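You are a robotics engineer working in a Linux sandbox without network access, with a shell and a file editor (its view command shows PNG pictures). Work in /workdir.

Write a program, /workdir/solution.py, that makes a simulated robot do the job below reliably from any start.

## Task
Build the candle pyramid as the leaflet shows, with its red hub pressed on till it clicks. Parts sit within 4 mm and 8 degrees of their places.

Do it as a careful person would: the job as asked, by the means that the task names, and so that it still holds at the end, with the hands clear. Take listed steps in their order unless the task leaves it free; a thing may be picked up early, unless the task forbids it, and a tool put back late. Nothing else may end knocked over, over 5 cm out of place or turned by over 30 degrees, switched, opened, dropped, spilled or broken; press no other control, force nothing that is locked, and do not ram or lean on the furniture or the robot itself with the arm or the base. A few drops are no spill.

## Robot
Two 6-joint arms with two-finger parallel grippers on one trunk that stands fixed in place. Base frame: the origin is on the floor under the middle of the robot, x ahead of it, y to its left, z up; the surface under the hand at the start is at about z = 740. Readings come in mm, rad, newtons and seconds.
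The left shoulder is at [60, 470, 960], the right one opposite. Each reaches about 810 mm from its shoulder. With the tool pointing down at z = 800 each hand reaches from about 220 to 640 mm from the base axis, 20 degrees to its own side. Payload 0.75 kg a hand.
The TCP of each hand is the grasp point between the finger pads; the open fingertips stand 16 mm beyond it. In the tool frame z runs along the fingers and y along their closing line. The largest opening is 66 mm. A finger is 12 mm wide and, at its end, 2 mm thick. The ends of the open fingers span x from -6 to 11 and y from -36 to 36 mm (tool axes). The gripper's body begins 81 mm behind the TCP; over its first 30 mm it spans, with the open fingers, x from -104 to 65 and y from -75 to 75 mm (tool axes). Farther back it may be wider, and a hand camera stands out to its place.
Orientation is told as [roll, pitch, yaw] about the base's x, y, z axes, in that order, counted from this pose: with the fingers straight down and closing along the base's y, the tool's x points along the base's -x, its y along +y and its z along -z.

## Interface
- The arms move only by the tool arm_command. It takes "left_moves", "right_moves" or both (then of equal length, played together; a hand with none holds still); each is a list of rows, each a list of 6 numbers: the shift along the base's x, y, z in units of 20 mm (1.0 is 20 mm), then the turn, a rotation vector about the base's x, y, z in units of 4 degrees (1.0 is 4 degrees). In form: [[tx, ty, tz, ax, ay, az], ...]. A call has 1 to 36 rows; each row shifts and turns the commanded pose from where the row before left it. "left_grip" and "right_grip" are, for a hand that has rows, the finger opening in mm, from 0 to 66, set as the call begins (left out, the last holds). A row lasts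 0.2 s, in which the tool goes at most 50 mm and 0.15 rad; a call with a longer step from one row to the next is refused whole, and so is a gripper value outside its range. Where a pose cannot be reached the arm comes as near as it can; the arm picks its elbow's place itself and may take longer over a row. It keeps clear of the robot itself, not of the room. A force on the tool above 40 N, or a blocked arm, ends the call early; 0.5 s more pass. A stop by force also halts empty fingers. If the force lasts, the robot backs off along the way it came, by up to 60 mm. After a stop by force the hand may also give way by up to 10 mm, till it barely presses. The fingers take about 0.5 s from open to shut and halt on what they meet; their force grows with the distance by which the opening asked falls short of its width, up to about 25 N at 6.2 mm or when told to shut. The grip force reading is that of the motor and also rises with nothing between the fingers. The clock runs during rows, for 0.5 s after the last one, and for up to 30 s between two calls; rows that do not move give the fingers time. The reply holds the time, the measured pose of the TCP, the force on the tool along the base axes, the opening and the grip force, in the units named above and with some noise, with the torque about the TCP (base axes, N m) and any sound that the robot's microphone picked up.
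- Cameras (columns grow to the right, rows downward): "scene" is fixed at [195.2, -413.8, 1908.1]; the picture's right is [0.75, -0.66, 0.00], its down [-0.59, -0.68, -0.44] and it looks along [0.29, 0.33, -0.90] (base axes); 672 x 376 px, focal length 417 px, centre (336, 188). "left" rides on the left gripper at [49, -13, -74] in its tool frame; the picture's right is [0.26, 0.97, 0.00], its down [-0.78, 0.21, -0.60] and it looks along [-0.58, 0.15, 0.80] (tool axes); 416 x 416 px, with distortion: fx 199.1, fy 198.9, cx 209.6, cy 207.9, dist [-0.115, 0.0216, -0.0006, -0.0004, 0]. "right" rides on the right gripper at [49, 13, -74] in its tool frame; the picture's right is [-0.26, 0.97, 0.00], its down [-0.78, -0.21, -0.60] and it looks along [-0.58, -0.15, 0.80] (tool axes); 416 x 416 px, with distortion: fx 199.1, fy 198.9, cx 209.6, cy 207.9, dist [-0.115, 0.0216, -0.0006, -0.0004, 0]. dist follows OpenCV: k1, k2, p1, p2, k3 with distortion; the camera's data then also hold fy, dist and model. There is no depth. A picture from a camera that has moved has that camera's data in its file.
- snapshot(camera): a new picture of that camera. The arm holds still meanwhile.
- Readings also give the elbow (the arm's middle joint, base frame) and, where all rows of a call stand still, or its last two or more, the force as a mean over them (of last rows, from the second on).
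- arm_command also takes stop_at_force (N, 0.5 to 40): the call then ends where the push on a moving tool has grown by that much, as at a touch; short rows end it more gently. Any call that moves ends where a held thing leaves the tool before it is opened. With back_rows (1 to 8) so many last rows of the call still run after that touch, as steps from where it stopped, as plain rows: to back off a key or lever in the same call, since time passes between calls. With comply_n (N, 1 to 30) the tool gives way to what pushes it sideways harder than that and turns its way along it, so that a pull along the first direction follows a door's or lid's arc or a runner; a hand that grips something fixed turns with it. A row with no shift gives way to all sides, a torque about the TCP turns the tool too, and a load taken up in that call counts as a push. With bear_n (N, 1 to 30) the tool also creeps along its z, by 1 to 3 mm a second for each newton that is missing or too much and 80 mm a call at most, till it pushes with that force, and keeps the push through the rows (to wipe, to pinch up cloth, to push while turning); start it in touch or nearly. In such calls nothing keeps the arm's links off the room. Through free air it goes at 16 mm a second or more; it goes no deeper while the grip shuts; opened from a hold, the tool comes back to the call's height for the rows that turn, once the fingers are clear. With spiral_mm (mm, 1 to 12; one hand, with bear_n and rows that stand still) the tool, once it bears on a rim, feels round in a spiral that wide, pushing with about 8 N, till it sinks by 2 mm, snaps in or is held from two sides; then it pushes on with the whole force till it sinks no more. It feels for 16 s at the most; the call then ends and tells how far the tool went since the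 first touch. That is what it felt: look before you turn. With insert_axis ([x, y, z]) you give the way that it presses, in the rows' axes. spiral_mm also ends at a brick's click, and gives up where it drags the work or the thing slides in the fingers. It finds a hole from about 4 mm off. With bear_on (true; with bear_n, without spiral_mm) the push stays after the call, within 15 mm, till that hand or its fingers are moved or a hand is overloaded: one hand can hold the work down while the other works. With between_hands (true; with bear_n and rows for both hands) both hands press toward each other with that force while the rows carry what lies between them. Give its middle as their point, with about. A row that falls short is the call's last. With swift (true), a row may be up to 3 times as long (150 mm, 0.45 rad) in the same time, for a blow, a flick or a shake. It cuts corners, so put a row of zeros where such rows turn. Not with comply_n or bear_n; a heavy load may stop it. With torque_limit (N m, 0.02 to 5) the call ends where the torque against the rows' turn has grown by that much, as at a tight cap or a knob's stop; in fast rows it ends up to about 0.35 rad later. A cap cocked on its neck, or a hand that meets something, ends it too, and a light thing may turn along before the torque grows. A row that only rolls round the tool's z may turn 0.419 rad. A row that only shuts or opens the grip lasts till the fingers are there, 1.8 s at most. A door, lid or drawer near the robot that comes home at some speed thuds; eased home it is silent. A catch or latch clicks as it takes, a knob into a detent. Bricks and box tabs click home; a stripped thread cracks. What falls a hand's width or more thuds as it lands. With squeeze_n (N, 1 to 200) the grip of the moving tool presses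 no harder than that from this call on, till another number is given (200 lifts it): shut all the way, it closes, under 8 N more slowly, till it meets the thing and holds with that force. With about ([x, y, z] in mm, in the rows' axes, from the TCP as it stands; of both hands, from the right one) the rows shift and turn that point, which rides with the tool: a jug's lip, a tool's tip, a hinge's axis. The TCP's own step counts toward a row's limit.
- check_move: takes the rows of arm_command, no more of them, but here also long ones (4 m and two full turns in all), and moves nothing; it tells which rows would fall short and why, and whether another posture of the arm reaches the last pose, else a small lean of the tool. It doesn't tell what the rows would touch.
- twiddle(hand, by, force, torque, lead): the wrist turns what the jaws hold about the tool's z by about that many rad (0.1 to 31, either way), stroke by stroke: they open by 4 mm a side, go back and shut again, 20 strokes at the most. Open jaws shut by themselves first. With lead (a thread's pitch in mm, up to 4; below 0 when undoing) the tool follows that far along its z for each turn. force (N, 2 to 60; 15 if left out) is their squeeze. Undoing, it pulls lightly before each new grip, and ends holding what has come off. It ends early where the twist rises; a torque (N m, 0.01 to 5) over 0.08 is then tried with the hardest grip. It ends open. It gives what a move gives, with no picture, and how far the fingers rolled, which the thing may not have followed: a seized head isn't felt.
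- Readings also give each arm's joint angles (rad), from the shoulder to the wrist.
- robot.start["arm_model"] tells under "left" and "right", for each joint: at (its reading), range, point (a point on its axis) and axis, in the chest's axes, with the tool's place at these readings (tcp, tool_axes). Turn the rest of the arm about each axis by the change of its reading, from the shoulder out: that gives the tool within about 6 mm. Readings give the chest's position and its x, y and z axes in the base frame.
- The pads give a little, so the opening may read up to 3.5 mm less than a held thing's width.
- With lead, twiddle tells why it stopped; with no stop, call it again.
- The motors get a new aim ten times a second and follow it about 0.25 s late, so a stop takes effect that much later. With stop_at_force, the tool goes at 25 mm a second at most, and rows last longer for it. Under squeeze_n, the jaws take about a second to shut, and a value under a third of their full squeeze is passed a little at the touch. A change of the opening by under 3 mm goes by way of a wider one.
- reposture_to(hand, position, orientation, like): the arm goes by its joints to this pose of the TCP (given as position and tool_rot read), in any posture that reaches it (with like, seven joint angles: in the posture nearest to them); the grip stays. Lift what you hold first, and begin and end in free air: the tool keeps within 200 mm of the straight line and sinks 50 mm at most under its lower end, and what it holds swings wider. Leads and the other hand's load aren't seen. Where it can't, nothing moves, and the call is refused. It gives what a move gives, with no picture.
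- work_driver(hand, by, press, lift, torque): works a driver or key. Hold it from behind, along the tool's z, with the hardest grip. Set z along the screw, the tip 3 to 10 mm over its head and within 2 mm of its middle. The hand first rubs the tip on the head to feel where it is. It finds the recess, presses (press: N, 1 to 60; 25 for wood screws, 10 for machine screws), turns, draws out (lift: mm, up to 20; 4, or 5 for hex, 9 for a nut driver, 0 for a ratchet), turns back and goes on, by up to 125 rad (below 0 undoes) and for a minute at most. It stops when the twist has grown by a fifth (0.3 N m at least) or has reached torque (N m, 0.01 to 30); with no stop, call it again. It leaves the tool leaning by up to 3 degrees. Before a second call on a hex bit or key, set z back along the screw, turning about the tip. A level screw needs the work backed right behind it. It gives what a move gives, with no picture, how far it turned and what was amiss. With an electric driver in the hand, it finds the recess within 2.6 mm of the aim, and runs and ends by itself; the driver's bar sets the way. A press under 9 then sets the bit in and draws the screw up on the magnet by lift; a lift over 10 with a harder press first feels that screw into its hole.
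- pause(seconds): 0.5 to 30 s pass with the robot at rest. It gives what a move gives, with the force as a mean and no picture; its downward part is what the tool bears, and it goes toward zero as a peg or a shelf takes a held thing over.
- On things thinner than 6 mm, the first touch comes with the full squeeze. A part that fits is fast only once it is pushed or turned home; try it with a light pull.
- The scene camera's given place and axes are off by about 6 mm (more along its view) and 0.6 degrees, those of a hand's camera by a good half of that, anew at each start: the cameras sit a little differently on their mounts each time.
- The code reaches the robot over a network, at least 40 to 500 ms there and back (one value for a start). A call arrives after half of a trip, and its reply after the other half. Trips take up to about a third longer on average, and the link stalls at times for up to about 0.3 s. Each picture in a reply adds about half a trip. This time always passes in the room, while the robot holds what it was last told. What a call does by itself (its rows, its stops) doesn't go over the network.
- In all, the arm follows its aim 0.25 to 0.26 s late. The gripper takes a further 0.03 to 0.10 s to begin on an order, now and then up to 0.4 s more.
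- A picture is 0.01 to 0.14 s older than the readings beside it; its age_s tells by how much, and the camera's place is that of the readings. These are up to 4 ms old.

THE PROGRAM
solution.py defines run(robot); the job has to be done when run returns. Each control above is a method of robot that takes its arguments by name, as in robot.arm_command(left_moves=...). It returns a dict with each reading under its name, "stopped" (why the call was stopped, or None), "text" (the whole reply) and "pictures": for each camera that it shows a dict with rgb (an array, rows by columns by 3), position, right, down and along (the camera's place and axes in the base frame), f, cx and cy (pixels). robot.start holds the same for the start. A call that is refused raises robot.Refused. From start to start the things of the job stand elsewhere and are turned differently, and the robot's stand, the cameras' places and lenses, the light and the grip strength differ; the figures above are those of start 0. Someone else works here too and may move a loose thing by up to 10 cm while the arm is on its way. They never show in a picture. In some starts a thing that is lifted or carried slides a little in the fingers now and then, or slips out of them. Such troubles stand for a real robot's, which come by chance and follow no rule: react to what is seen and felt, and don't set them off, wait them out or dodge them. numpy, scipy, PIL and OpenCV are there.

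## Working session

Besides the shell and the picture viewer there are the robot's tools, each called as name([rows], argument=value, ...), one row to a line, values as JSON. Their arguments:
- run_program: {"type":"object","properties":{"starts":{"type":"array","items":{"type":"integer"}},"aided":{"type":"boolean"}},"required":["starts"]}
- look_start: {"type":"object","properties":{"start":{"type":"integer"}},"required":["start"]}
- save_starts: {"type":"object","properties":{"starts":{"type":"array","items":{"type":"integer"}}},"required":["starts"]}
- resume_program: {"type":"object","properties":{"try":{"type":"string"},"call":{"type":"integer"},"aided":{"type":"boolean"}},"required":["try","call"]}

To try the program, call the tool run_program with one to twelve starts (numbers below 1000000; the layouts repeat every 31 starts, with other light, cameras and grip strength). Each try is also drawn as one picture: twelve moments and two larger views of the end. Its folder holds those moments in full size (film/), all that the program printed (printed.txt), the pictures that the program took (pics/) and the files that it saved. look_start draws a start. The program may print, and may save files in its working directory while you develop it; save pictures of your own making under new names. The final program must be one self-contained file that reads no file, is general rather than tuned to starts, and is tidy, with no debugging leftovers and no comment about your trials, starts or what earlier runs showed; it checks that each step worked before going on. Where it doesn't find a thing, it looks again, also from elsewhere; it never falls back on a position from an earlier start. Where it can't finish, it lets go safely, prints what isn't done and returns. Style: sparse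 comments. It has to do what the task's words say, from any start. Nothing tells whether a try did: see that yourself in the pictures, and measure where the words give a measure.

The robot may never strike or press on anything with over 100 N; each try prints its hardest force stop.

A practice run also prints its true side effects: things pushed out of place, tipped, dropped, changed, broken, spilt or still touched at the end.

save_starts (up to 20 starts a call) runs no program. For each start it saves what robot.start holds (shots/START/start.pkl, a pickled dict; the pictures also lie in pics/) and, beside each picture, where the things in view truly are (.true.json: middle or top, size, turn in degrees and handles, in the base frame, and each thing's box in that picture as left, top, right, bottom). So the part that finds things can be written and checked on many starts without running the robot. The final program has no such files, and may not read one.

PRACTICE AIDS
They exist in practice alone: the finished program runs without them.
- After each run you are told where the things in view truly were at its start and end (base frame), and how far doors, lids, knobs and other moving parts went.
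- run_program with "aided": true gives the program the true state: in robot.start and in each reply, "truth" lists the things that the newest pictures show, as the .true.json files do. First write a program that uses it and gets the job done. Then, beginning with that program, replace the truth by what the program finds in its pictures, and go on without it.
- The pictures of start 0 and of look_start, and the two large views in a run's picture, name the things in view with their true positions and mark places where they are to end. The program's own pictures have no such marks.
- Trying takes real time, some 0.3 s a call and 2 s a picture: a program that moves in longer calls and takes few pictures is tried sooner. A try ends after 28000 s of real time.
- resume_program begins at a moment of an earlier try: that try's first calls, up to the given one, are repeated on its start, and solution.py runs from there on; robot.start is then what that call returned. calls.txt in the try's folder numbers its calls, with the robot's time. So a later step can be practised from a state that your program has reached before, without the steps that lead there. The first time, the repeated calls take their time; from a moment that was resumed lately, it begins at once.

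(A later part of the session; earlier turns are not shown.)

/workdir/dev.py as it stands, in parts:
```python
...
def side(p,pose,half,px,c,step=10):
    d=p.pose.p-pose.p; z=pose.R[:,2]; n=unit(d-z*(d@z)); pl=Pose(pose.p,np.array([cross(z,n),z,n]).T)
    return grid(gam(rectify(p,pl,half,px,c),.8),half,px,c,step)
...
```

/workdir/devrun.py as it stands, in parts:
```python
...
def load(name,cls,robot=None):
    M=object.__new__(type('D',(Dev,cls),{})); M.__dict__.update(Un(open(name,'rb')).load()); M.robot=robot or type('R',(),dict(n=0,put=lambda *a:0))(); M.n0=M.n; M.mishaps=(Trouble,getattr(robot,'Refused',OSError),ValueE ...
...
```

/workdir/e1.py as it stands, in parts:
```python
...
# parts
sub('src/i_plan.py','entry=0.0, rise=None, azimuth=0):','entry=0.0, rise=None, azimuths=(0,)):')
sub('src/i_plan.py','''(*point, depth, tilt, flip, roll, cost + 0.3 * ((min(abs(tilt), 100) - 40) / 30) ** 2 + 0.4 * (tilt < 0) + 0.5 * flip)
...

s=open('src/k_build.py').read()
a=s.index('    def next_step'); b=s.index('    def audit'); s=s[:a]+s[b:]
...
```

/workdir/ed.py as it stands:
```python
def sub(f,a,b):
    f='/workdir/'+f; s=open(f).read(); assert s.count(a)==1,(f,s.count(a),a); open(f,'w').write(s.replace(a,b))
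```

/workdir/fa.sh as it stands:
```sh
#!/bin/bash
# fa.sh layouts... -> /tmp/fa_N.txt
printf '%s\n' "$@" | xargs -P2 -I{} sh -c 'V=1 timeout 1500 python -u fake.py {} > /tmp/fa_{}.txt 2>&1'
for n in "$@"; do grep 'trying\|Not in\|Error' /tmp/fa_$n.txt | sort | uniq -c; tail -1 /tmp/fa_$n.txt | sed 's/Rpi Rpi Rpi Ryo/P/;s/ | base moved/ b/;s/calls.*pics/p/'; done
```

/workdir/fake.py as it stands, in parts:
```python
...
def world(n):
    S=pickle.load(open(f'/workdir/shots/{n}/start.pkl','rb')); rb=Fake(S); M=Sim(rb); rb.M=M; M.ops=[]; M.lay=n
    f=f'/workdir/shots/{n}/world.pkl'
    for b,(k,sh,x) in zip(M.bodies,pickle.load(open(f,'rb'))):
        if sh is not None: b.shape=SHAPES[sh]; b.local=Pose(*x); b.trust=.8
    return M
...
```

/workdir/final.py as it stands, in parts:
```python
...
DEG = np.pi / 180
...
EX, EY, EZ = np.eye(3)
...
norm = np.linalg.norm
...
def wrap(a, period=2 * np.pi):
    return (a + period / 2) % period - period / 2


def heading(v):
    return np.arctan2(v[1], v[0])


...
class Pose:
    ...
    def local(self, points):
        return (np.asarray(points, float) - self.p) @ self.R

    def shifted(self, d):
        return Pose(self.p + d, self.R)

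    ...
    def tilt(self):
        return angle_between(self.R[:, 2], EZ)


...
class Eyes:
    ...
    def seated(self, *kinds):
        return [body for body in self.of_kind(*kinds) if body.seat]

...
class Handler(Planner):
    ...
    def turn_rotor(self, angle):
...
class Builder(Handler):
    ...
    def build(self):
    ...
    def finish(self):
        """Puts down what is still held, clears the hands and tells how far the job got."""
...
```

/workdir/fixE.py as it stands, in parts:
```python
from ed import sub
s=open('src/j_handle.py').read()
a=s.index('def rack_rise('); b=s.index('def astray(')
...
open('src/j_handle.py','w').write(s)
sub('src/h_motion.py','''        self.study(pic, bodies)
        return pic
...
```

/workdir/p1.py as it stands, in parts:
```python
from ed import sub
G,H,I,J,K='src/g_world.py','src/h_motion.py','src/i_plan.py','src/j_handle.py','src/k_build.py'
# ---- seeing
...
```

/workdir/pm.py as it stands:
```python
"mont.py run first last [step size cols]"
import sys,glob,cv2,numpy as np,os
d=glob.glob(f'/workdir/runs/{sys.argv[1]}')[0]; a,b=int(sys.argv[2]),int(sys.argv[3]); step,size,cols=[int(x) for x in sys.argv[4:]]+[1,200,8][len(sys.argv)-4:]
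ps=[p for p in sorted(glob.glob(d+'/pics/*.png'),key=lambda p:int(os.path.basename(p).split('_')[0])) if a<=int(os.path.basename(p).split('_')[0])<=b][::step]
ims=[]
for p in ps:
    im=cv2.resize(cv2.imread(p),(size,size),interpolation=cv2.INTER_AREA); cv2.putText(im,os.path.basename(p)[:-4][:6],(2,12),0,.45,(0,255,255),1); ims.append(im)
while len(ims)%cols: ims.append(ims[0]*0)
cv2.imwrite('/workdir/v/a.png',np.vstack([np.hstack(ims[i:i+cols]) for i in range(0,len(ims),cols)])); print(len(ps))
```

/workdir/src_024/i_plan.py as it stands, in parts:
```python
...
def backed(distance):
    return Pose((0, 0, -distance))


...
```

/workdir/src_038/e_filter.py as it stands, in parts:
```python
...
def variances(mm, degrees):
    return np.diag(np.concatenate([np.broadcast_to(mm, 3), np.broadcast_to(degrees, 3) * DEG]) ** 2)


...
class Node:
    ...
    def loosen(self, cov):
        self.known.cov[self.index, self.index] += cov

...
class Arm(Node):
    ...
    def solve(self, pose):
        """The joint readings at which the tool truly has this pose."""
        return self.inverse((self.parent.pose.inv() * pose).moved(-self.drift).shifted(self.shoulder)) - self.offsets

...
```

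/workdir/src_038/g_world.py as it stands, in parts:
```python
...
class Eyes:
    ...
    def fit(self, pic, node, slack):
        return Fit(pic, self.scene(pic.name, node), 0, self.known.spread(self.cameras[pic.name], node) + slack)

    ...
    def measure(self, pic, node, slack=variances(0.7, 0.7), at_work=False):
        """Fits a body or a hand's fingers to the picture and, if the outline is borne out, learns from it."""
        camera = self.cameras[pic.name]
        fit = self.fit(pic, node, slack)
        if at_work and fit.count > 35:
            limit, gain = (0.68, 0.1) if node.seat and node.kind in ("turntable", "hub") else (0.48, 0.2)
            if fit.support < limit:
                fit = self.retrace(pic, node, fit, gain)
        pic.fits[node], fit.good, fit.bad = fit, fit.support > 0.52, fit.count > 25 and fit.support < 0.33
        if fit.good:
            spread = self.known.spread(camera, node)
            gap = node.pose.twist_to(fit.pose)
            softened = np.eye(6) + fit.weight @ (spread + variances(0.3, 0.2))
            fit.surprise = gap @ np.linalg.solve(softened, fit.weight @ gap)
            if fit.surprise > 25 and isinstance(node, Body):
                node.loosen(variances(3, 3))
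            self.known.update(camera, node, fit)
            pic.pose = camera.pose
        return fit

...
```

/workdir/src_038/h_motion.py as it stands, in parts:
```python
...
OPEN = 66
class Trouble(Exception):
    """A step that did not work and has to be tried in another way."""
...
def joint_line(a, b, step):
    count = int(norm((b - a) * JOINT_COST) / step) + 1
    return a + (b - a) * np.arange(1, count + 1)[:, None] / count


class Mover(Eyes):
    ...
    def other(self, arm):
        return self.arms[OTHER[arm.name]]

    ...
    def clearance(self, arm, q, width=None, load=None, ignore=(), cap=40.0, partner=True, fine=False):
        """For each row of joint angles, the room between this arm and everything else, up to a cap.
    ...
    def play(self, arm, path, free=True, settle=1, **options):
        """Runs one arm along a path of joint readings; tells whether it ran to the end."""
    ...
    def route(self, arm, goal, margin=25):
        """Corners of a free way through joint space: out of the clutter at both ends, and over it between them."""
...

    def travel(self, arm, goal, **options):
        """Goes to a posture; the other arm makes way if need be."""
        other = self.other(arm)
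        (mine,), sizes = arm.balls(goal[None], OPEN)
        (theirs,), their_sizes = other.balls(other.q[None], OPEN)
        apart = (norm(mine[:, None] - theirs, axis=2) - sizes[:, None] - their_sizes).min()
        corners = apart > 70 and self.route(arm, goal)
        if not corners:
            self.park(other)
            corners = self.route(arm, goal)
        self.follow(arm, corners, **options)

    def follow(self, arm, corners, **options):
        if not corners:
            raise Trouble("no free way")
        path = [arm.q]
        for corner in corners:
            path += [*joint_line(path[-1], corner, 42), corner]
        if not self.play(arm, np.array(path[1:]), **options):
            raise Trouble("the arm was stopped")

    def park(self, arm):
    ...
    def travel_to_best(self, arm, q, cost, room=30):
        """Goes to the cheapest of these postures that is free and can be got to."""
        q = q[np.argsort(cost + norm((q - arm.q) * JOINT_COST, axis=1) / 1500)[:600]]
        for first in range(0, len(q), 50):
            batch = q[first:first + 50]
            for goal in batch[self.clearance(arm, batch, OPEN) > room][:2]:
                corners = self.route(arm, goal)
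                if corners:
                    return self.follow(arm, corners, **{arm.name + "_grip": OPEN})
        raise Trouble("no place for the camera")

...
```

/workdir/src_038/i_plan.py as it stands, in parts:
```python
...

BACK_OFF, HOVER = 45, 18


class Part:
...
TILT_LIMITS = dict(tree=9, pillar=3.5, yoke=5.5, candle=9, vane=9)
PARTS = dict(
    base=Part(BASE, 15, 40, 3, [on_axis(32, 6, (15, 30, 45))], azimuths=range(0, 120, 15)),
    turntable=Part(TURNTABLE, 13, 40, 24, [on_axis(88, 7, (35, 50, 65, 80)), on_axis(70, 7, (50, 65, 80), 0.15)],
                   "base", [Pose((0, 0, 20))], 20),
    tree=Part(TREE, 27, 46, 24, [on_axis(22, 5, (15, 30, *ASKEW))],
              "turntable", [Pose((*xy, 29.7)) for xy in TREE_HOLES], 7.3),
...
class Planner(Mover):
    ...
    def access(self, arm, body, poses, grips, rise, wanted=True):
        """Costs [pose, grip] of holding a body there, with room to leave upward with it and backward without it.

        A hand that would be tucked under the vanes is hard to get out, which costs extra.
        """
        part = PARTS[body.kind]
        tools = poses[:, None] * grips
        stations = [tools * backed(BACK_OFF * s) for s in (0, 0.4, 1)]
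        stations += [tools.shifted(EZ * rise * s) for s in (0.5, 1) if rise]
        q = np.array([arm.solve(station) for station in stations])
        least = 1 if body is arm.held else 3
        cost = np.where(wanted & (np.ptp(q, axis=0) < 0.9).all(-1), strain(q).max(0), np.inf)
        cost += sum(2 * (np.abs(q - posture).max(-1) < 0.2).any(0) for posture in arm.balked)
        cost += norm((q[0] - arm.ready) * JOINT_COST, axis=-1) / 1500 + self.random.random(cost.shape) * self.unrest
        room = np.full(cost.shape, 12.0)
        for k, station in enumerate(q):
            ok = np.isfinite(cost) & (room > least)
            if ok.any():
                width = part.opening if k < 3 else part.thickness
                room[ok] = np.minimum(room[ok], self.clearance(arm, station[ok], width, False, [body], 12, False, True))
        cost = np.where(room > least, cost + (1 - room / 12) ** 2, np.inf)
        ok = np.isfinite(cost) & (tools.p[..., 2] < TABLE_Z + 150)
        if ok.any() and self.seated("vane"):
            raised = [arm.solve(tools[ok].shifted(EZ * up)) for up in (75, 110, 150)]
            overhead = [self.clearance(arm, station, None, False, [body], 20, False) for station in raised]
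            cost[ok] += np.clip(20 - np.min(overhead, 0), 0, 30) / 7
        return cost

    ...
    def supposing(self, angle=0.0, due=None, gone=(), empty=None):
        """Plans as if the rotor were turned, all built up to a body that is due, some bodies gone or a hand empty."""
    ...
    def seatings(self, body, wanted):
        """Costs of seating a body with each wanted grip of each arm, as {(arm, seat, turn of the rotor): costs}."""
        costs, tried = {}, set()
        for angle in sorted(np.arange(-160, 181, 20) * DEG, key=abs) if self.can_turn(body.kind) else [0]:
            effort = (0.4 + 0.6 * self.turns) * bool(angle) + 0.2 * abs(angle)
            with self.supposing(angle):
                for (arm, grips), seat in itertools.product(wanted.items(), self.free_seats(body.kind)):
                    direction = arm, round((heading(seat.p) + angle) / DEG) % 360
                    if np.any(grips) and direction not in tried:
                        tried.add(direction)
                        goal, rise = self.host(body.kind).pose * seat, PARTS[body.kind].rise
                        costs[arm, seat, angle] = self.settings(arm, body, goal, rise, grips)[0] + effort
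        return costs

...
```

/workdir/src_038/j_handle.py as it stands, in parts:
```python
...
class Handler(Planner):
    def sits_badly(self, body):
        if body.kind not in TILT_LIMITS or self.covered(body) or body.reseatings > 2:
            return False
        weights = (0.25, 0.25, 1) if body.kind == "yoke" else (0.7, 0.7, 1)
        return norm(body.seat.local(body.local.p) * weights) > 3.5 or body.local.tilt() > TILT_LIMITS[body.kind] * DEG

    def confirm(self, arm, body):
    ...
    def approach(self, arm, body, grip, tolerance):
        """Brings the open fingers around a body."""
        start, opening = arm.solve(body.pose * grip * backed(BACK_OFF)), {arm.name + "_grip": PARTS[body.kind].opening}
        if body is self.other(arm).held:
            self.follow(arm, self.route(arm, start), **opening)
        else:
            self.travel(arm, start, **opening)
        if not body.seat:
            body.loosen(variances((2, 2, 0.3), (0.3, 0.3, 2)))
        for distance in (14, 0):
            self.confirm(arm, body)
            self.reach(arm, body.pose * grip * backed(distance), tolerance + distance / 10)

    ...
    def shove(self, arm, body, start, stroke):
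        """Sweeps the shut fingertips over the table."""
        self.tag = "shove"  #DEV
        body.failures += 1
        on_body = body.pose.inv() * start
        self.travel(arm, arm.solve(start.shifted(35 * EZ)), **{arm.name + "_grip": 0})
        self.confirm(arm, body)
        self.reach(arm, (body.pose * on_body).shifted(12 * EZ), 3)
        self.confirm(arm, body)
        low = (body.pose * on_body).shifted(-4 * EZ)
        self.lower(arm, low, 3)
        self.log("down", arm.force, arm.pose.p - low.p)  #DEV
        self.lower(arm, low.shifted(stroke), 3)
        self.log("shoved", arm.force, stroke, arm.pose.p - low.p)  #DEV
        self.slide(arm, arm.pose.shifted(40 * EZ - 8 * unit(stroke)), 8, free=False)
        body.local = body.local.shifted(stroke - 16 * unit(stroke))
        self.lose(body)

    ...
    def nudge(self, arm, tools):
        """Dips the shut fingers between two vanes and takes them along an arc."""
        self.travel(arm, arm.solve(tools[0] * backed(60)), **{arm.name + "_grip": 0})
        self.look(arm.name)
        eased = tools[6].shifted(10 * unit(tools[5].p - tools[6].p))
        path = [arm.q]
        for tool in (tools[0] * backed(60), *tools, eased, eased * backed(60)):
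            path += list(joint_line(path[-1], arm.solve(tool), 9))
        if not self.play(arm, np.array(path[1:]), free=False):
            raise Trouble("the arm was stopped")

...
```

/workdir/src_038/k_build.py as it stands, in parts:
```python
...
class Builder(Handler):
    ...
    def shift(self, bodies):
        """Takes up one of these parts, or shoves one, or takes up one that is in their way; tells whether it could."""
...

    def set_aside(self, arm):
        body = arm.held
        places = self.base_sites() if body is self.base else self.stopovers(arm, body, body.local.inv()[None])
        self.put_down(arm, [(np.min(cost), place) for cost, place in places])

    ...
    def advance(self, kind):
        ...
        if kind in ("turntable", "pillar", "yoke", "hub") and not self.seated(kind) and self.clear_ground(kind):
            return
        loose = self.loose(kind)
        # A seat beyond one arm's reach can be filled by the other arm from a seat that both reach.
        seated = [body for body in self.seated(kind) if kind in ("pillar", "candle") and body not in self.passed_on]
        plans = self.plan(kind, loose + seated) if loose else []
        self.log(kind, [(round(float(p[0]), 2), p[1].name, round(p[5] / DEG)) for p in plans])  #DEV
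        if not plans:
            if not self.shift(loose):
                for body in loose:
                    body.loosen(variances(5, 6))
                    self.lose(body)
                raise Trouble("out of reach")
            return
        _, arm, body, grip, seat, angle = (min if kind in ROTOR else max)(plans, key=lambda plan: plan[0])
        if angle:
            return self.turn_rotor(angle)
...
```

View /workdir/v/a.png

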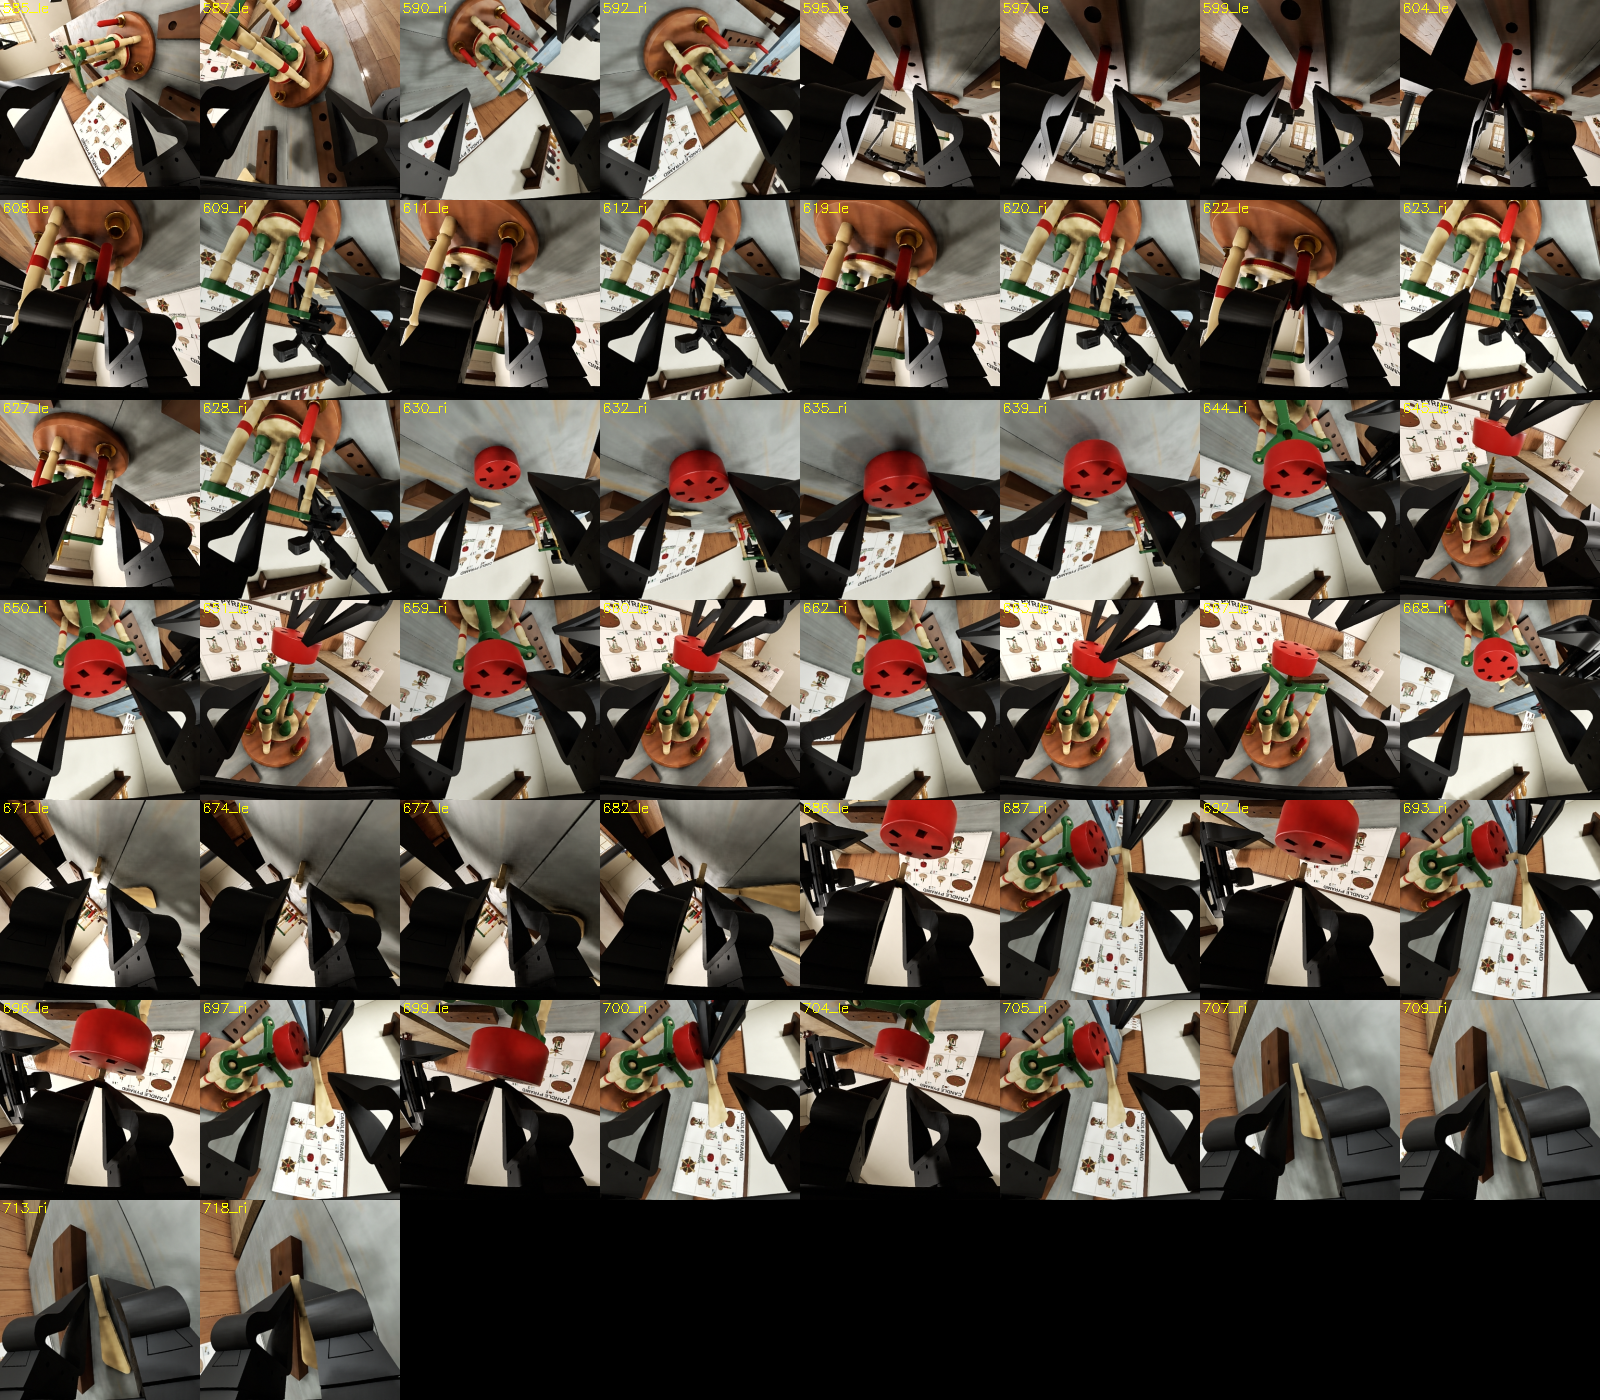

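```bash
cd /workdir && cat > t106.py <<'E'
from devrun import *
for run in sys.argv[1:]:
    cks=sorted(glob.glob('runs/'+run+'/ck_*.pkl'),key=lambda f:int(f.split('_')[-1][:-4]))
    for f in cks[:14]:
        M=load(f,Builder)
        if M.seated('tree'): print(f[5:],round(heading(M.rotor.local.R[:,0])/DEG),[(round(wrap(heading(b.local.p)-heading(b.seat.p))/DEG),round(float(norm(b.local.p[:2])-34),1)) for b in M.seated('tree')])
E
python t106.py 037_start383 034_start336; grep -h "sits tree\|doubt\|sits badly" runs/037_*/printed.txt runs/034_start336/printed.txt | cut -c1-100; python pm.py 038_start404 130 330 2 160 10
```

```text
037_start383/ck_181.pkl 60 [(1, -0.1)]
037_start383/ck_216.pkl 63 [(1, -0.2), (0, -0.8)]
037_start383/ck_228.pkl 105 [(1, -0.2), (0, -0.6)]
037_start383/ck_239.pkl 150 [(-6, -0.2), (-7, -0.5)]
037_start383/ck_268.pkl 147 [(-5, -0.1), (-6, -0.4), (-4, -0.2)]
034_start336/ck_102.pkl 94 [(1, 0.6)]
034_start336/ck_131.pkl 94 [(0, -0.7), (1, 0.5)]
034_start336/ck_166.pkl 91 [(7, 0.5), (9, -0.5), (1, 0.4)]
034_start336/ck_207.pkl 94 [(2, -0.0), (2, -0.0), (1, 0.4)]
034_start336/ck_242.pkl 95 [(2, -0.2), (2, 0.2), (1, 0.5)]
034_start336/ck_282.pkl 95 [(2, -0.3), (1, 0.2), (1, 0.5)]
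034_start336/ck_324.pkl 95 [(2, -0.4), (1, 0.3), (1, 0.5)]
034_start336/ck_356.pkl 95 [(2, -0.4), (1, 0.3), (1, 0.5)]
034_start336/ck_398.pkl 95 [(2, -0.4), (1, 0.3), (1, 0.5)]
034_start336/ck_433.pkl 95 [(1, -0.4), (1, 0.3), (1, 0.5)]
34
```

View /workdir/v/a.png

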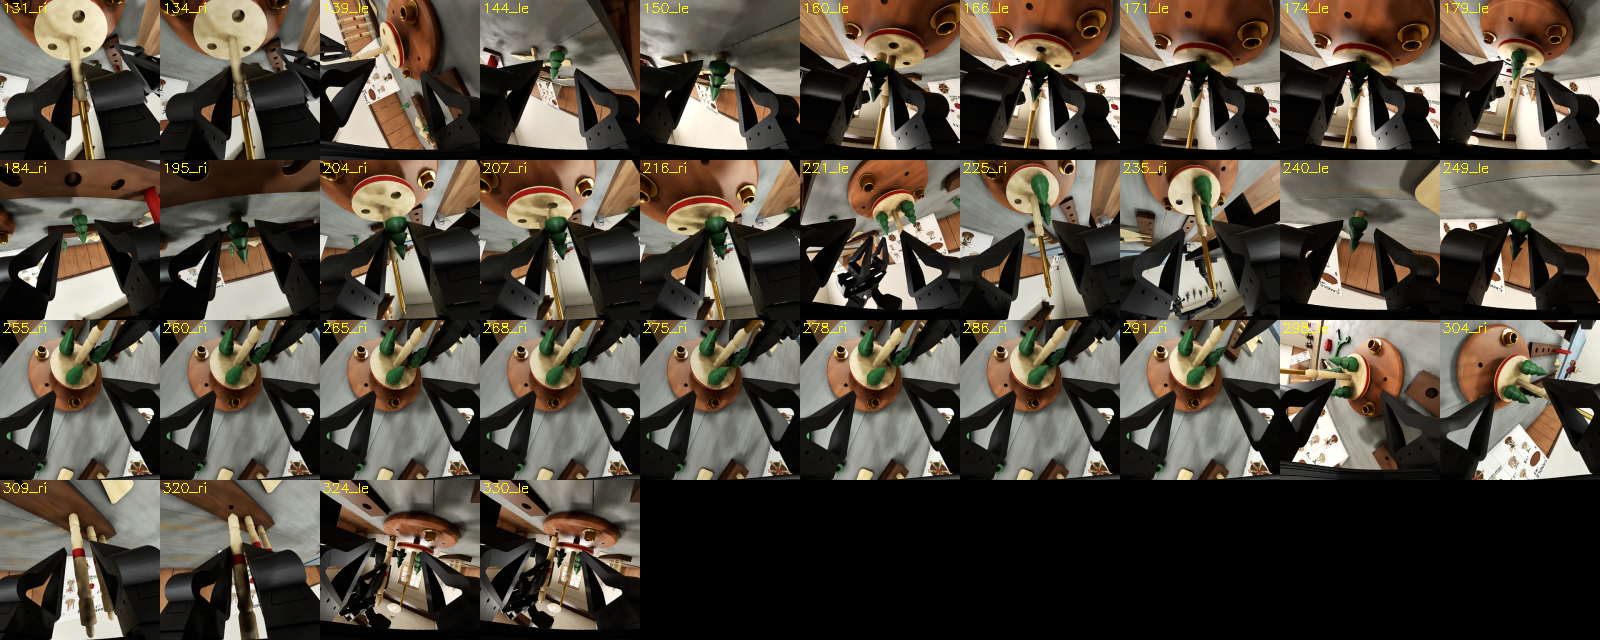

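```bash
cd /workdir && grep -n '_grip"' src/*.py | cut -c1-170 && python - <<'E'
from ed import sub
sub('src/g_world.py','''            if fit.surprise > 25 and isinstance(node, Body):
                node.loosen(variances(3, 3))
''','''            if fit.surprise > 25 and node in self.seated("tree") and not self.hub.seat:
                node.loosen(variances((0.7, 0.7, 3), 3))
                self.rotor.loosen(variances(0, (1, 1, 8)))
            elif fit.surprise > 25 and isinstance(node, Body):
                node.loosen(variances(3, 3))
''')
sub('src/j_handle.py','''        weights = (0.25, 0.25, 1) if body.kind == "yoke" else (0.7, 0.7, 1)
        return norm(body.seat.local(body.local.p) * weights) > 3.5 or body.local.tilt() > TILT_LIMITS[body.kind] * DEG
''','''        off = norm(body.seat.local(body.local.p) * (0.25, 0.25, 1))
        return off > 3.5 or body.local.tilt() > TILT_LIMITS[body.kind] * DEG
''')
sub('src/j_handle.py','''    def sits_badly(self, body):
''','''    def sits_badly(self, body):
        """Whether a part stands high or leans; one that is down in its hole cannot be off to the side."""
''')
sub('src/i_plan.py','''        for k, station in enumerate(q):
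            ok = np.isfinite(cost) & (room > least)
            if ok.any():
                width = part.opening if k < 3 else part.thickness
''','''        # The shut fingers need room as well, so that they never straddle something else.
        for station, width in zip(q, [part.opening] * 3 + [0, part.thickness]):
            ok = np.isfinite(cost) & (room > least)
            if ok.any():
''')
sub('src/h_motion.py','''    def travel(self, arm, goal, **options):''','''    def travel(self, arm, goal, opening=None):''')
sub('src/h_motion.py','''        self.follow(arm, corners, **options)

    def follow(self, arm, corners, **options):
        if not corners:
            raise Trouble("no free way")
        path = [arm.q]
        for corner in corners:
            path += [*joint_line(path[-1], corner, 42), corner]
        if not self.play(arm, np.array(path[1:]), **options):
            raise Trouble("the arm was stopped")
''','''        self.follow(arm, corners, opening)

    def follow(self, arm, corners, opening=None):
        """Goes along a way; the fingers change their opening where nothing is between or beside them."""
        if not corners:
            raise Trouble("no free way")
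        path, clear, grip = arm.q[None], 0, {}
        for corner in corners:
            path = np.vstack([path, joint_line(path[-1], corner, 42), corner])
        if opening is not None:
            rooms = np.array([self.clearance(arm, path, width, cap=15) for width in np.linspace(arm.width, opening, 4)])
            onward = np.minimum.accumulate(rooms[-1, ::-1])[::-1]
            clear, grip = (rooms.min(0) + onward).round(1).argmax(), {arm.name + "_grip": opening}
        if clear and not self.play(arm, path[1:clear + 1]) or not self.play(arm, path[clear + 1:], **grip):
            raise Trouble("the arm was stopped")
''')
sub('src/h_motion.py','''self.follow(arm, corners, **{arm.name + "_grip": OPEN})''','''self.follow(arm, corners, OPEN)''')
sub('src/j_handle.py','''        start, opening = arm.solve(body.pose * grip * backed(BACK_OFF)), {arm.name + "_grip": PARTS[body.kind].opening}
        if body is self.other(arm).held:
            self.follow(arm, self.route(arm, start), **opening)
        else:
            self.travel(arm, start, **opening)
''','''        start, opening = arm.solve(body.pose * grip * backed(BACK_OFF)), PARTS[body.kind].opening
        if body is self.other(arm).held:
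            self.follow(arm, self.route(arm, start), opening)
        else:
            self.travel(arm, start, opening)
''')
sub('src/j_handle.py','''arm.solve(start.shifted(35 * EZ)), **{arm.name + "_grip": 0})''','''arm.solve(start.shifted(35 * EZ)), opening=0)''')
sub('src/j_handle.py','''arm.solve(tools[0] * backed(60)), **{arm.name + "_grip": 0})''','''arm.solve(tools[0] * backed(60)), opening=0)''')
E
python build.py; sed -n 100,252p src/e_filter.py
```

```text
src/h_motion.py:110:        return self.call("arm_command", **{arm.name + "_moves": [[0] * 6], arm.name + "_grip": float(width)}, **options)
src/h_motion.py:239:                    return self.follow(arm, corners, **{arm.name + "_grip": OPEN})
src/j_handle.py:57:        start, opening = arm.solve(body.pose * grip * backed(BACK_OFF)), {arm.name + "_grip": PARTS[body.kind].opening}
src/j_handle.py:213:        self.travel(arm, arm.solve(start.shifted(35 * EZ)), **{arm.name + "_grip": 0})
src/j_handle.py:350:        self.travel(arm, arm.solve(tools[0] * backed(60)), **{arm.name + "_grip": 0})
lines 2767 unused ['run']
long lines 0 120


class Arm(Node):
    """The tool's true pose: the read joint angles plus offsets, on a stand of its own, plus a small drift."""
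    DRIFT, SAG = variances(0.8, 0.15), vec(0, -0.004, -0.015, 0, 0, 0)

    def __init__(self, known, name, reading):
        self.name, self.sign = name, -1 if name == "left" else 1
        self.shoulder = vec(60, -470 * self.sign, 960)
        self.offsets, self.drift = np.zeros(6), np.zeros(6)
        self.q = self.joints_in(reading)
        cov = np.diag(np.concatenate([(vec(1, 1.2, 1.2, 2.5, 2.5, 2.5) * DEG) ** 2, np.diag(self.DRIFT)]))
        super().__init__(known, None, cov, Node(known, Pose(self.shoulder), variances(5, 0.35)))
        self.camera = Node(known, MOUNTS[name], variances(3, 0.35), self)
        self.held, self.held_width, self.balked = None, 0.0, []
        self.ready = self.inverse(Pose((330, -500 * self.sign, 1080), tool_axes(0.0, 0.2)))
        # The command leads each joint by its sag, and by its friction in the direction of travel.
        self.sag, self.friction = self.SAG.copy(), vec(0.005, 0.014, 0.008, 0.002, 0.003, 0.002)
        self.lead_cov = np.tile(np.diag([0.008, 0.002]) ** 2, (3, 1, 1))
        self.aim, self.way = self.q + self.sag, np.zeros(6)
        self.command = Pose(self.read_pose(self.aim).p, DOWN)
        self.read(reading)

    def links(self, q):
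        """Joint frames, elbow, wrist and tool, from the shoulder."""
        q = np.moveaxis(q, -1, 0)
        frames = [rot_z(self.sign * q[0])]
        for axis, angle in ((1, q[1]), (1, q[2]), (2, self.sign * q[3]), (1, q[4]), (2, self.sign * q[5])):
            frames.append(frames[-1] @ spin(axis, angle))
        elbow = frames[1] @ UPPER_ARM
        wrist = elbow + frames[2][..., 2] * FOREARM
        return frames, elbow, wrist, Pose(wrist + frames[5][..., 2] * HAND, frames[5])

    def read_pose(self, q):
        return self.links(q)[3].shifted(self.shoulder)

    def inverse(self, pose):
        x, y, z = np.moveaxis(pose.p - pose.R[..., 2] * HAND - self.shoulder, -1, 0)
        r, upper, kink = np.hypot(x, y), norm(UPPER_ARM), np.arctan2(UPPER_ARM[0], UPPER_ARM[2])
        bend = np.arccos(np.clip((r * r + z * z - upper ** 2 - FOREARM ** 2) / (2 * upper * FOREARM), -1, 1))
        swing = np.arctan2(y, x)
        lean = np.arctan2(r, z) - np.arctan2(FOREARM * np.sin(bend), upper + FOREARM * np.cos(bend)) - kink
        M = (rot_z(swing) @ rot_y(lean + bend + kink)).swapaxes(-1, -2) @ pose.R
        return np.stack([self.sign * swing, lean, bend + kink, self.sign * np.arctan2(M[..., 1, 2], M[..., 0, 2]),
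                         np.arccos(np.clip(M[..., 2, 2], -1, 1)),
                         self.sign * np.arctan2(M[..., 2, 1], -M[..., 2, 0])], -1)

    def solve(self, pose):
        """The joint readings at which the tool truly has this pose."""
        return self.inverse((self.parent.pose.inv() * pose).moved(-self.drift).shifted(self.shoulder)) - self.offsets

    def pose_at(self, q):
        return self.parent.pose * self.links(q + self.offsets)[3].moved(self.drift)

    def joints_in(self, reading):
        return np.delete(reading[self.name + "_joint angles"], 2)

    def read(self, reading):
        q = self.joints_in(reading)
        keep = np.exp(-norm(q - self.q) - 0.05 * (q != self.q).any())
        rows, cov = slice(self.index.start + 6, self.index.stop), self.known.cov
        cov[rows] *= keep
        cov[:, rows] *= keep
        cov[rows, rows] += (1.003 - keep ** 2) * self.DRIFT
        self.q, self.drift = q, self.drift * keep
        self.width = reading[self.name + "_width"]
        self.force = np.array(reading[self.name + "_wrist_force"])  #DEV
        self.pressing = reading[self.name + "_wrist_force"][2] > 10
        self.correct(np.zeros(12))

    def correct(self, change):
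        self.offsets, self.drift = self.offsets + change[:6], self.drift + change[6:]
        self.local = self.links(self.q + self.offsets)[3].moved(self.drift)

    def own_slopes(self):
        frames, elbow, wrist, tool = self.links(self.q + self.offsets)
        axes = np.array([R[:, k] * (self.sign if k == 2 else 1) for R, k in zip(frames, (2, 1, 1, 2, 1, 2))])
        pivots = np.array([0 * elbow, 0 * elbow, elbow, wrist, wrist, wrist])
        return np.hstack([np.hstack([np.cross(axes, tool.p - pivots), axes]).T, np.eye(6)])

    @property
    def shape(self):
        return fingers(self.width)

    @property
    def slipping(self):
        return bool(self.held) and abs(self.width - self.held_width) > 3

    def solids(self, viewer):
        """What this arm, its fingers aside, hides from a camera."""
        frames, elbow, _, _ = self.links(self.q + self.offsets)
        solids = [(hand_body(self.width), self.pose)]
        if viewer != self.name:
            solids += [(CAMERA_BODY, self.pose), (UPPER_LINK, self.parent.pose * Pose(R=frames[1])),
                       (LOWER_LINK, self.parent.pose * Pose(elbow, frames[2]))]
        return solids

    def balls(self, q, width, load=None):
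        """Centres and radii of balls that cover the arm, the hand and its load (shape, pose in the tool)."""
        _, elbow, wrist, tool = self.links(q + self.offsets)
        hand = hand_balls(width)
        if load:
            skin = load[1](load[0].skin)
            hand = np.vstack([hand, np.hstack([skin, np.ones((len(skin), 1))])])
        upper, fore = np.linspace(0.7, 1, 3)[:, None], np.linspace(0.15, 1, 7)[:, None]
        elbow, wrist = elbow[:, None], wrist[:, None]
        centres = np.concatenate([elbow * upper, elbow + (wrist - elbow) * fore, tool(hand[:, :3])], 1)
        return self.parent.pose(centres), np.concatenate([[55] * 3, [44] * 7, hand[:, 3]])

    def settled(self):
        """Joint angles that give the read place of the tool, or of the part it holds, at the commanded wrist angles.

        The robot solves a command's position exactly but its orientation only roughly, so the readings of single
        joints say little about their lag.
        """
        q = self.aim - self.sag - self.way * self.friction
        tip = self.held.local.p if self.held else np.zeros(3)
        slopes = lever(self.local.R @ tip)[:3] @ self.own_slopes()[:, :3]
        for _ in range(2):
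            q[:3] += np.linalg.solve(slopes, self.read_pose(self.q)(tip) - self.read_pose(q)(tip))
        return q

    def rows(self, path):
        """Command rows that take the joints along a path of readings."""
        rows, at = [], self.settled()
        for q in path:
            way = np.sign(q - at) * (np.abs(q - at) > 0.0008)
            at = np.where(way != 0, q, at)
            self.aim = np.where(way != 0, q + self.sag + way * self.friction, self.aim)
            self.way = np.where(way != 0, way, self.way)
            twist = self.command.twist_to(self.read_pose(self.aim))
            count = int(max(norm(twist[:3]) / 48, norm(twist[3:]) / 0.145)) + 1
            rows += [twist / count / np.repeat([20, 4 * DEG], 3)] * count
            self.command = self.command.moved(twist)
        return rows

    def learn_lead(self, before):
        """After a free move: corrects the reckoned command, and the large joints' sag and friction."""
        now = self.settled()
        askew = self.read_pose(now).twist_to(self.read_pose(self.q))[3:]
        self.command = Pose(self.command.p, rot(0.2 * np.clip(askew, -3 * DEG, 3 * DEG)) @ self.command.R)
        travel = norm((now - before)[1:5])
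        for j, cov in enumerate(self.lead_cov):
            cov += np.diag([0.0008 ** 2 + (0.012 * travel) ** 2, 0.0002 ** 2 + (0.002 * travel) ** 2])
            beyond = self.aim[j] - now[j] - self.sag[j]
            moved = (now[j] - before[j]) * self.way[j] > 0.003
            if moved or abs(beyond) > self.friction[j]:
                slope = vec(1, self.way[j] if moved else np.sign(beyond))
                gain = cov @ slope / (slope @ cov @ slope + 0.0015 ** 2)
                change = gain * (beyond - slope[1] * self.friction[j])
                self.sag[j] += change[0]
                self.friction[j] = np.clip(self.friction[j] + change[1], 0.001, 0.025)
                cov -= np.outer(gain, slope @ cov)
```

```bash
cd /workdir && cat > t107.py <<'E'
"fake: a tree leans after k vanes"
from fake import *
import fake
n,k=sys.argv[1],int(sys.argv[2])
M=world(n); old=M.audit; done=[]
def audit():
    if len(M.seated('vane'))==k and M.hub.seat and len(done)<3 and len(M.seated('tree'))==3:
        b=M.seated('tree')[len(done)]; done.append(b); b.seat=None; b.reseatings+=1; M.ops.append('!tree')
    old()
M.audit=audit; M.checkpoint=lambda:0
try: M.build(); M.finish()
except Exception: traceback.print_exc()
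print(n,' '.join(M.ops))
E
(timeout 250 python t107.py 1 3 2>&1 | uniq -c | tail -12) & (timeout 250 python t107.py 3 0 2>&1 | uniq -c| tail -12); wait
```

```text
      9 tree: out of reach; trying again
      1 Not in place: 1 x tree, 3 x vane
      1 1 Rba down Lva down Rtu Ltr Rtr T60 Ltr Rva down Rpi Rpi Rpi Ryo Rca Lca Lca Rhu Rva Lva T20 Lva !tree T20 Rtr !tree
      9 tree: out of reach; trying again
      1 Not in place: 1 x tree, 6 x vane
      1 3 Lba down Rtu Ltr T40 Ltr Ltr down Ltr Rpi Rpi Rpi Ryo Lca Rca Lca Lca Rhu !tree
```

```bash
cd /workdir && time ./fa.sh $(seq 0 30) | cut -c1-190
```

```text
0 Lba down Lva* down Rtu Ltr Ltr T100 Ltr P Lca Rca Lca Lca Rhu Lva Lva Lva T40 Lva T-120 Lva T-120 Lva b 63 p 293 t 1118 cpu 22
1 Rba down Lva down Rtu Ltr Rtr T60 Ltr Rva down P Rca Lca Lca Rhu Rva Lva T20 Lva Lva down T60 Lva Lva down T60 Lva Lva down T120 Lva b 36 p 305 t 1200 cpu 31
2 Lva* down Rtu Rtr Ltr Ltr P Lca Rca Lca Lca Rhu Lva Lva Lva T-60 Lva T-60 Lva T-160 Lva b 0 p 284 t 1061 cpu 16
3 Lba down Rtu Ltr T40 Ltr Ltr down Ltr P Lca Rca Lca Lca Rhu Lva Lva Lva Lva Lva T-60 Lva b 19 p 289 t 1020 cpu 26
4 Rba down Rva down Rva* down Rtu Rtr Rtr Ltr P Lca Rca Rca Rhu Rva Rva Rva Lva down Rva Lva down Rva Lva down T40 Rva b 62 p 296 t 1148 cpu 37
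5 Rba down Lva down Rva* down Rtu Ltr Rtr T40 Ltr P Rca Lca Lca Rhu Rva Rva Lva T60 Lva Lva down Rva Lva down T-160 T-40 Lva b 40 p 297 t 1112 cpu 34
6 Lba down Rva down Lba down Rtu Ltr Ltr T60 Ltr P Lca Rca Lca Lca Rhu Lva Lva Lva Lva T60 Lva T-100 Rva b 98 p 297 t 1081 cpu 23
7 Rva HAND down Lva* down Rva* down Rtu Rtr Ltr T100 Ltr P Lca Lca Rca Rhu Rva Rva Lva Lva down Rva Lva down Rva Lva down T-60 Rva b 0 p 303 t 1157 cpu 44
8 Rba down Rva* down Rva down Rtu Ltr Ltr Rtr P Lca Rca Lca Rhu Rva Rva Lva Lva down Rva Lva down T-60 Lva Lva down Rva b 44 p 296 t 1116 cpu 38
9 Rva down Lva* down Rtu Ltr Ltr T80 Ltr P Lca Rca Lca Lca Rhu Lva Lva Lva Rva T40 Lva Lva b 0 p 289 t 1047 cpu 22
10 Lba down Lva* down Lva* down Lva* down Rtu Ltr Ltr T-20 Ltr P Lca Rca Lca Lca Rhu Lva Lva Lva T60 Lva T60 T-40 Lva Rva* T-140 b 74 p 307 t 1151 cpu 25
11 Lva down SHOVEl Rva down Rtu Rtr Ltr T80 Ltr P Rca Lca Lca Rhu Lva Rva Lva T40 Lva T60 Lva Lva down T-160 T-60 Lva b 0 p 289 t 1100 cpu 25
12 Rva down Rba down Rtu Ltr Rtr Ltr P Rca Lca Lca Rhu Rva T-20 Lva T-60 Lva T-40 Lva Lva down T-140 T20 Lva Lva down T-60 Lva b 151 p 294 t 1160 cpu 25
13 Rba down Lva down Rtu Rtr Rtr T40 Ltr P Rca Lca Lca Rhu Lva T-20 Lva T40 Lva T80 Lva T60 Lva Lva down T120 Lva b 37 p 289 t 1132 cpu 26
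14 Rva down Lva* down Rtu Rtr Ltr Ltr P Rca Lca Lca Rhu Rva T-20 Lva T80 Lva T60 Lva T80 Lva Lva down Rva b 0 p 284 t 1047 cpu 28
15 Rba down Rtu Ltr Rtr Ltr P Rca Lca Lca Rhu Lva Lva T-40 Lva Lva down T-80 Lva Lva down T-120 Lva Lva down T-60 Lva b 52 p 290 t 1074 cpu 24
16 Lva* down Rva* down Rtu Rtr Ltr T40 Ltr P Lca Rca Lca Lca Rhu Lva Rva Lva T-40 Lva Lva down T-60 Lva T60 Lva b 0 p 299 t 1125 cpu 24
17 Rba down Rtu Rtr Ltr Ltr P Lca Rca Lca Lca Rhu Rva T-20 Rva Lva down Rva Lva down Rva Lva down Lva T180 T40 Lva b 85 p 302 t 1108 cpu 28
18 Lva* down Rtu Ltr Rtr Ltr P Lca Rca Lca Lca Rhu Lva Lva Lva T40 Lva T60 Lva Lva b 0 p 282 t 981 cpu 18
19 Rtu Ltr Ltr T80 Ltr P Lca Rca Lca Lca Rhu Lva Lva T20 Lva T60 Lva T-120 Lva T-60 Lva b 0 p 283 t 1037 cpu 15
20 Rba down Rtu Rtr Ltr T40 Ltr P Lca Lca Rca Lca Rhu Lva Lva T-60 Lva T-40 Lva Lva T60 Lva b 118 p 287 t 1029 cpu 16
21 Lva* down Rtu Ltr Ltr Rtr P Lca Rca Lca Lca Rhu Lva Lva Rva T-20 Lva T-60 Lva T-120 Lva b 0 p 284 t 1066 cpu 17
22 Rba down Rtu Ltr Ltr T-60 Ltr Lva down P Lca Rca Lca Lca Rhu Lva T-20 Lva Lva T40 Lva T40 Lva T20 Lva b 112 p 295 t 1032 cpu 17
23 Lva* down Rtu Ltr Ltr Rtr P Lca Rca Lca Lca Rhu Lva Lva Lva Lva T40 Lva T60 Lva b 0 p 282 t 987 cpu 17
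24 Lba down Rtu Ltr Ltr Ltr Rva down P Lca Rca Lca Lca Rhu Lva Lva Lva Lva Rva T-60 Lva b 25 p 286 t 1015 cpu 16
25 Rba down Lva* down Lva down Rtu Ltr Ltr Rtr P Lca Rca Lca Lca Rhu Rva T40 Lva T60 Lva T80 Lva T60 Lva T60 Lva b 53 p 300 t 1131 cpu 23
26 Lva* down Rtu Rtr Ltr Ltr P Lca Rca Lca Lca Rhu Lva Lva Lva T20 Lva T80 Lva Lva b 0 p 282 t 965 cpu 16
27 Lva* down Rva* down Rba down Rtu Rtr Ltr T-20 Ltr P Lca Rca Lca Lca Rhu Lva Lva Lva T40 Lva Rva T-80 Lva b 111 p 297 t 1098 cpu 25
28 Rtu Rtr Ltr Ltr P Lca Lca Rca Lca Rhu Lva Lva Lva down T-40 Lva Lva down Rva Lva down T100 Lva Lva down T60 Lva b 0 p 302 t 1127 cpu 19
29 Rba down SHOVEl Lva* down Rtu Ltr Ltr Rtr P Lca Rca Lca Lca Rhu Lva Lva T-40 Lva Lva Lva down T-40 Lva Lva* down T140 T20 Lva b 121 p 306 t 1142 cpu 25
30 Lva* down Lva* down Rtu Ltr Ltr Ltr P Lca Rca Lca Lca Rhu Lva Lva Lva Lva T40 Lva Lva b 0 p 286 t 977 cpu 19
real	6m34.171s
user	12m45.897s
sys	0m8.624s
```

```bash
cd /workdir && python - <<'E'
from ed import sub
sub('src/i_plan.py','''for angle in sorted(np.arange(-160, 181, 20) * DEG, key=abs) if self''','''for angle in ROTOR_TURNS if self''')
sub('src/i_plan.py','''BACK_OFF, HOVER = 45, 18
''','''BACK_OFF, HOVER = 45, 18
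ROTOR_TURNS = sorted(np.arange(-160, 181, 20) * DEG, key=abs)
''')
sub('src/k_build.py','''    def set_aside(self, arm):''','''    def bring_round(self, bodies):
        """Turns the rotor so that one of these parts that rides on it can be taken; tells whether it did."""
        riders = [body for body in bodies if body.parent in (self.rotor, self.hub)]
        for angle in ROTOR_TURNS[1:]:
            with self.supposing(angle):
                taking = self.taking(riders, rolled=False)
            if taking:
                self.turn_rotor(angle)
                return True
        return False

    def set_aside(self, arm):''')
sub('src/k_build.py','''            if not self.shift(loose):''','''            if not self.bring_round(loose) and not self.shift(loose):''')
E
(timeout 250 python t107.py 1 3 2>&1 | uniq -c | tail -12) & (timeout 250 python t107.py 3 0 2>&1 | uniq -c| tail -12); wait;(timeout 250 python t107.py 12 6 2>&1 | uniq -c | tail -12) & (timeout 250 python t107.py 9 2 2>&1 | uniq -c| tail -12); wait; for r in 389 391 396; do echo == $r; grep -n -B4 -A7 "vane: out of reach" runs/037_start$r/printed.txt runs/037_start$r/*.log runs/037_start$r/log.txt 2>/dev/null | cut -d/ -f3- | cut -c1-170 | head -30; done; ls runs/037_start391 | grep -v ck_
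```

```text
      9 tree: the rotor is out of reach; trying again
      1 Not in place: 1 x tree, 6 x vane
      1 3 Lba down Rtu Ltr T40 Ltr Ltr down Ltr Rpi Rpi Rpi Ryo Lca Rca Lca Lca Rhu !tree T20 T20 T20 T20 T20 T20 T20 T20 T20
      1 Not in place: 1 x tree, 3 x vane
      1 1 Rba down Lva down Rtu Ltr Rtr T60 Ltr Rva down Rpi Rpi Rpi Ryo Rca Lca Lca Rhu Rva Lva T20 Lva !tree T20 Rtr !tree T80 T40 Rtr !tree T-20 T20 T-20 T20 T-20 T20 T-20 T20 T-20 T20 T-20 T20 T-20 T20 T-20
      1 Not in place: 1 x tree, 4 x vane
      1 9 Rva down Lva* down Rtu Ltr Ltr T80 Ltr Rpi Rpi Rpi Ryo Lca Rca Lca Lca Rhu Lva Lva !tree T-100 T-20 T-20 Ltr !tree T40 T-40 T40 T-40 T40 T-40 T40 T-40 T40 T-40 T40 T-40 T40 T-40 T40 T-40
      1 tree: no free way; trying again
      1 last look: no free way; trying again
      1 The pyramid is built.
      1 12 Rva down Rba down Rtu Ltr Rtr Ltr Rpi Rpi Rpi Ryo Rca Lca Lca Rhu Rva T-20 Lva T-60 Lva T-40 Lva Lva down T-140 T20 Lva Lva down T-60 Lva !tree T-20 T-20 T-20 Rtr !tree T120 T120 Rtr !tree T120 Rtr
== 389
== 391
== 396
calls.txt
film
film.png
log.pks
out.txt
pics
printed.txt
solution.py
```

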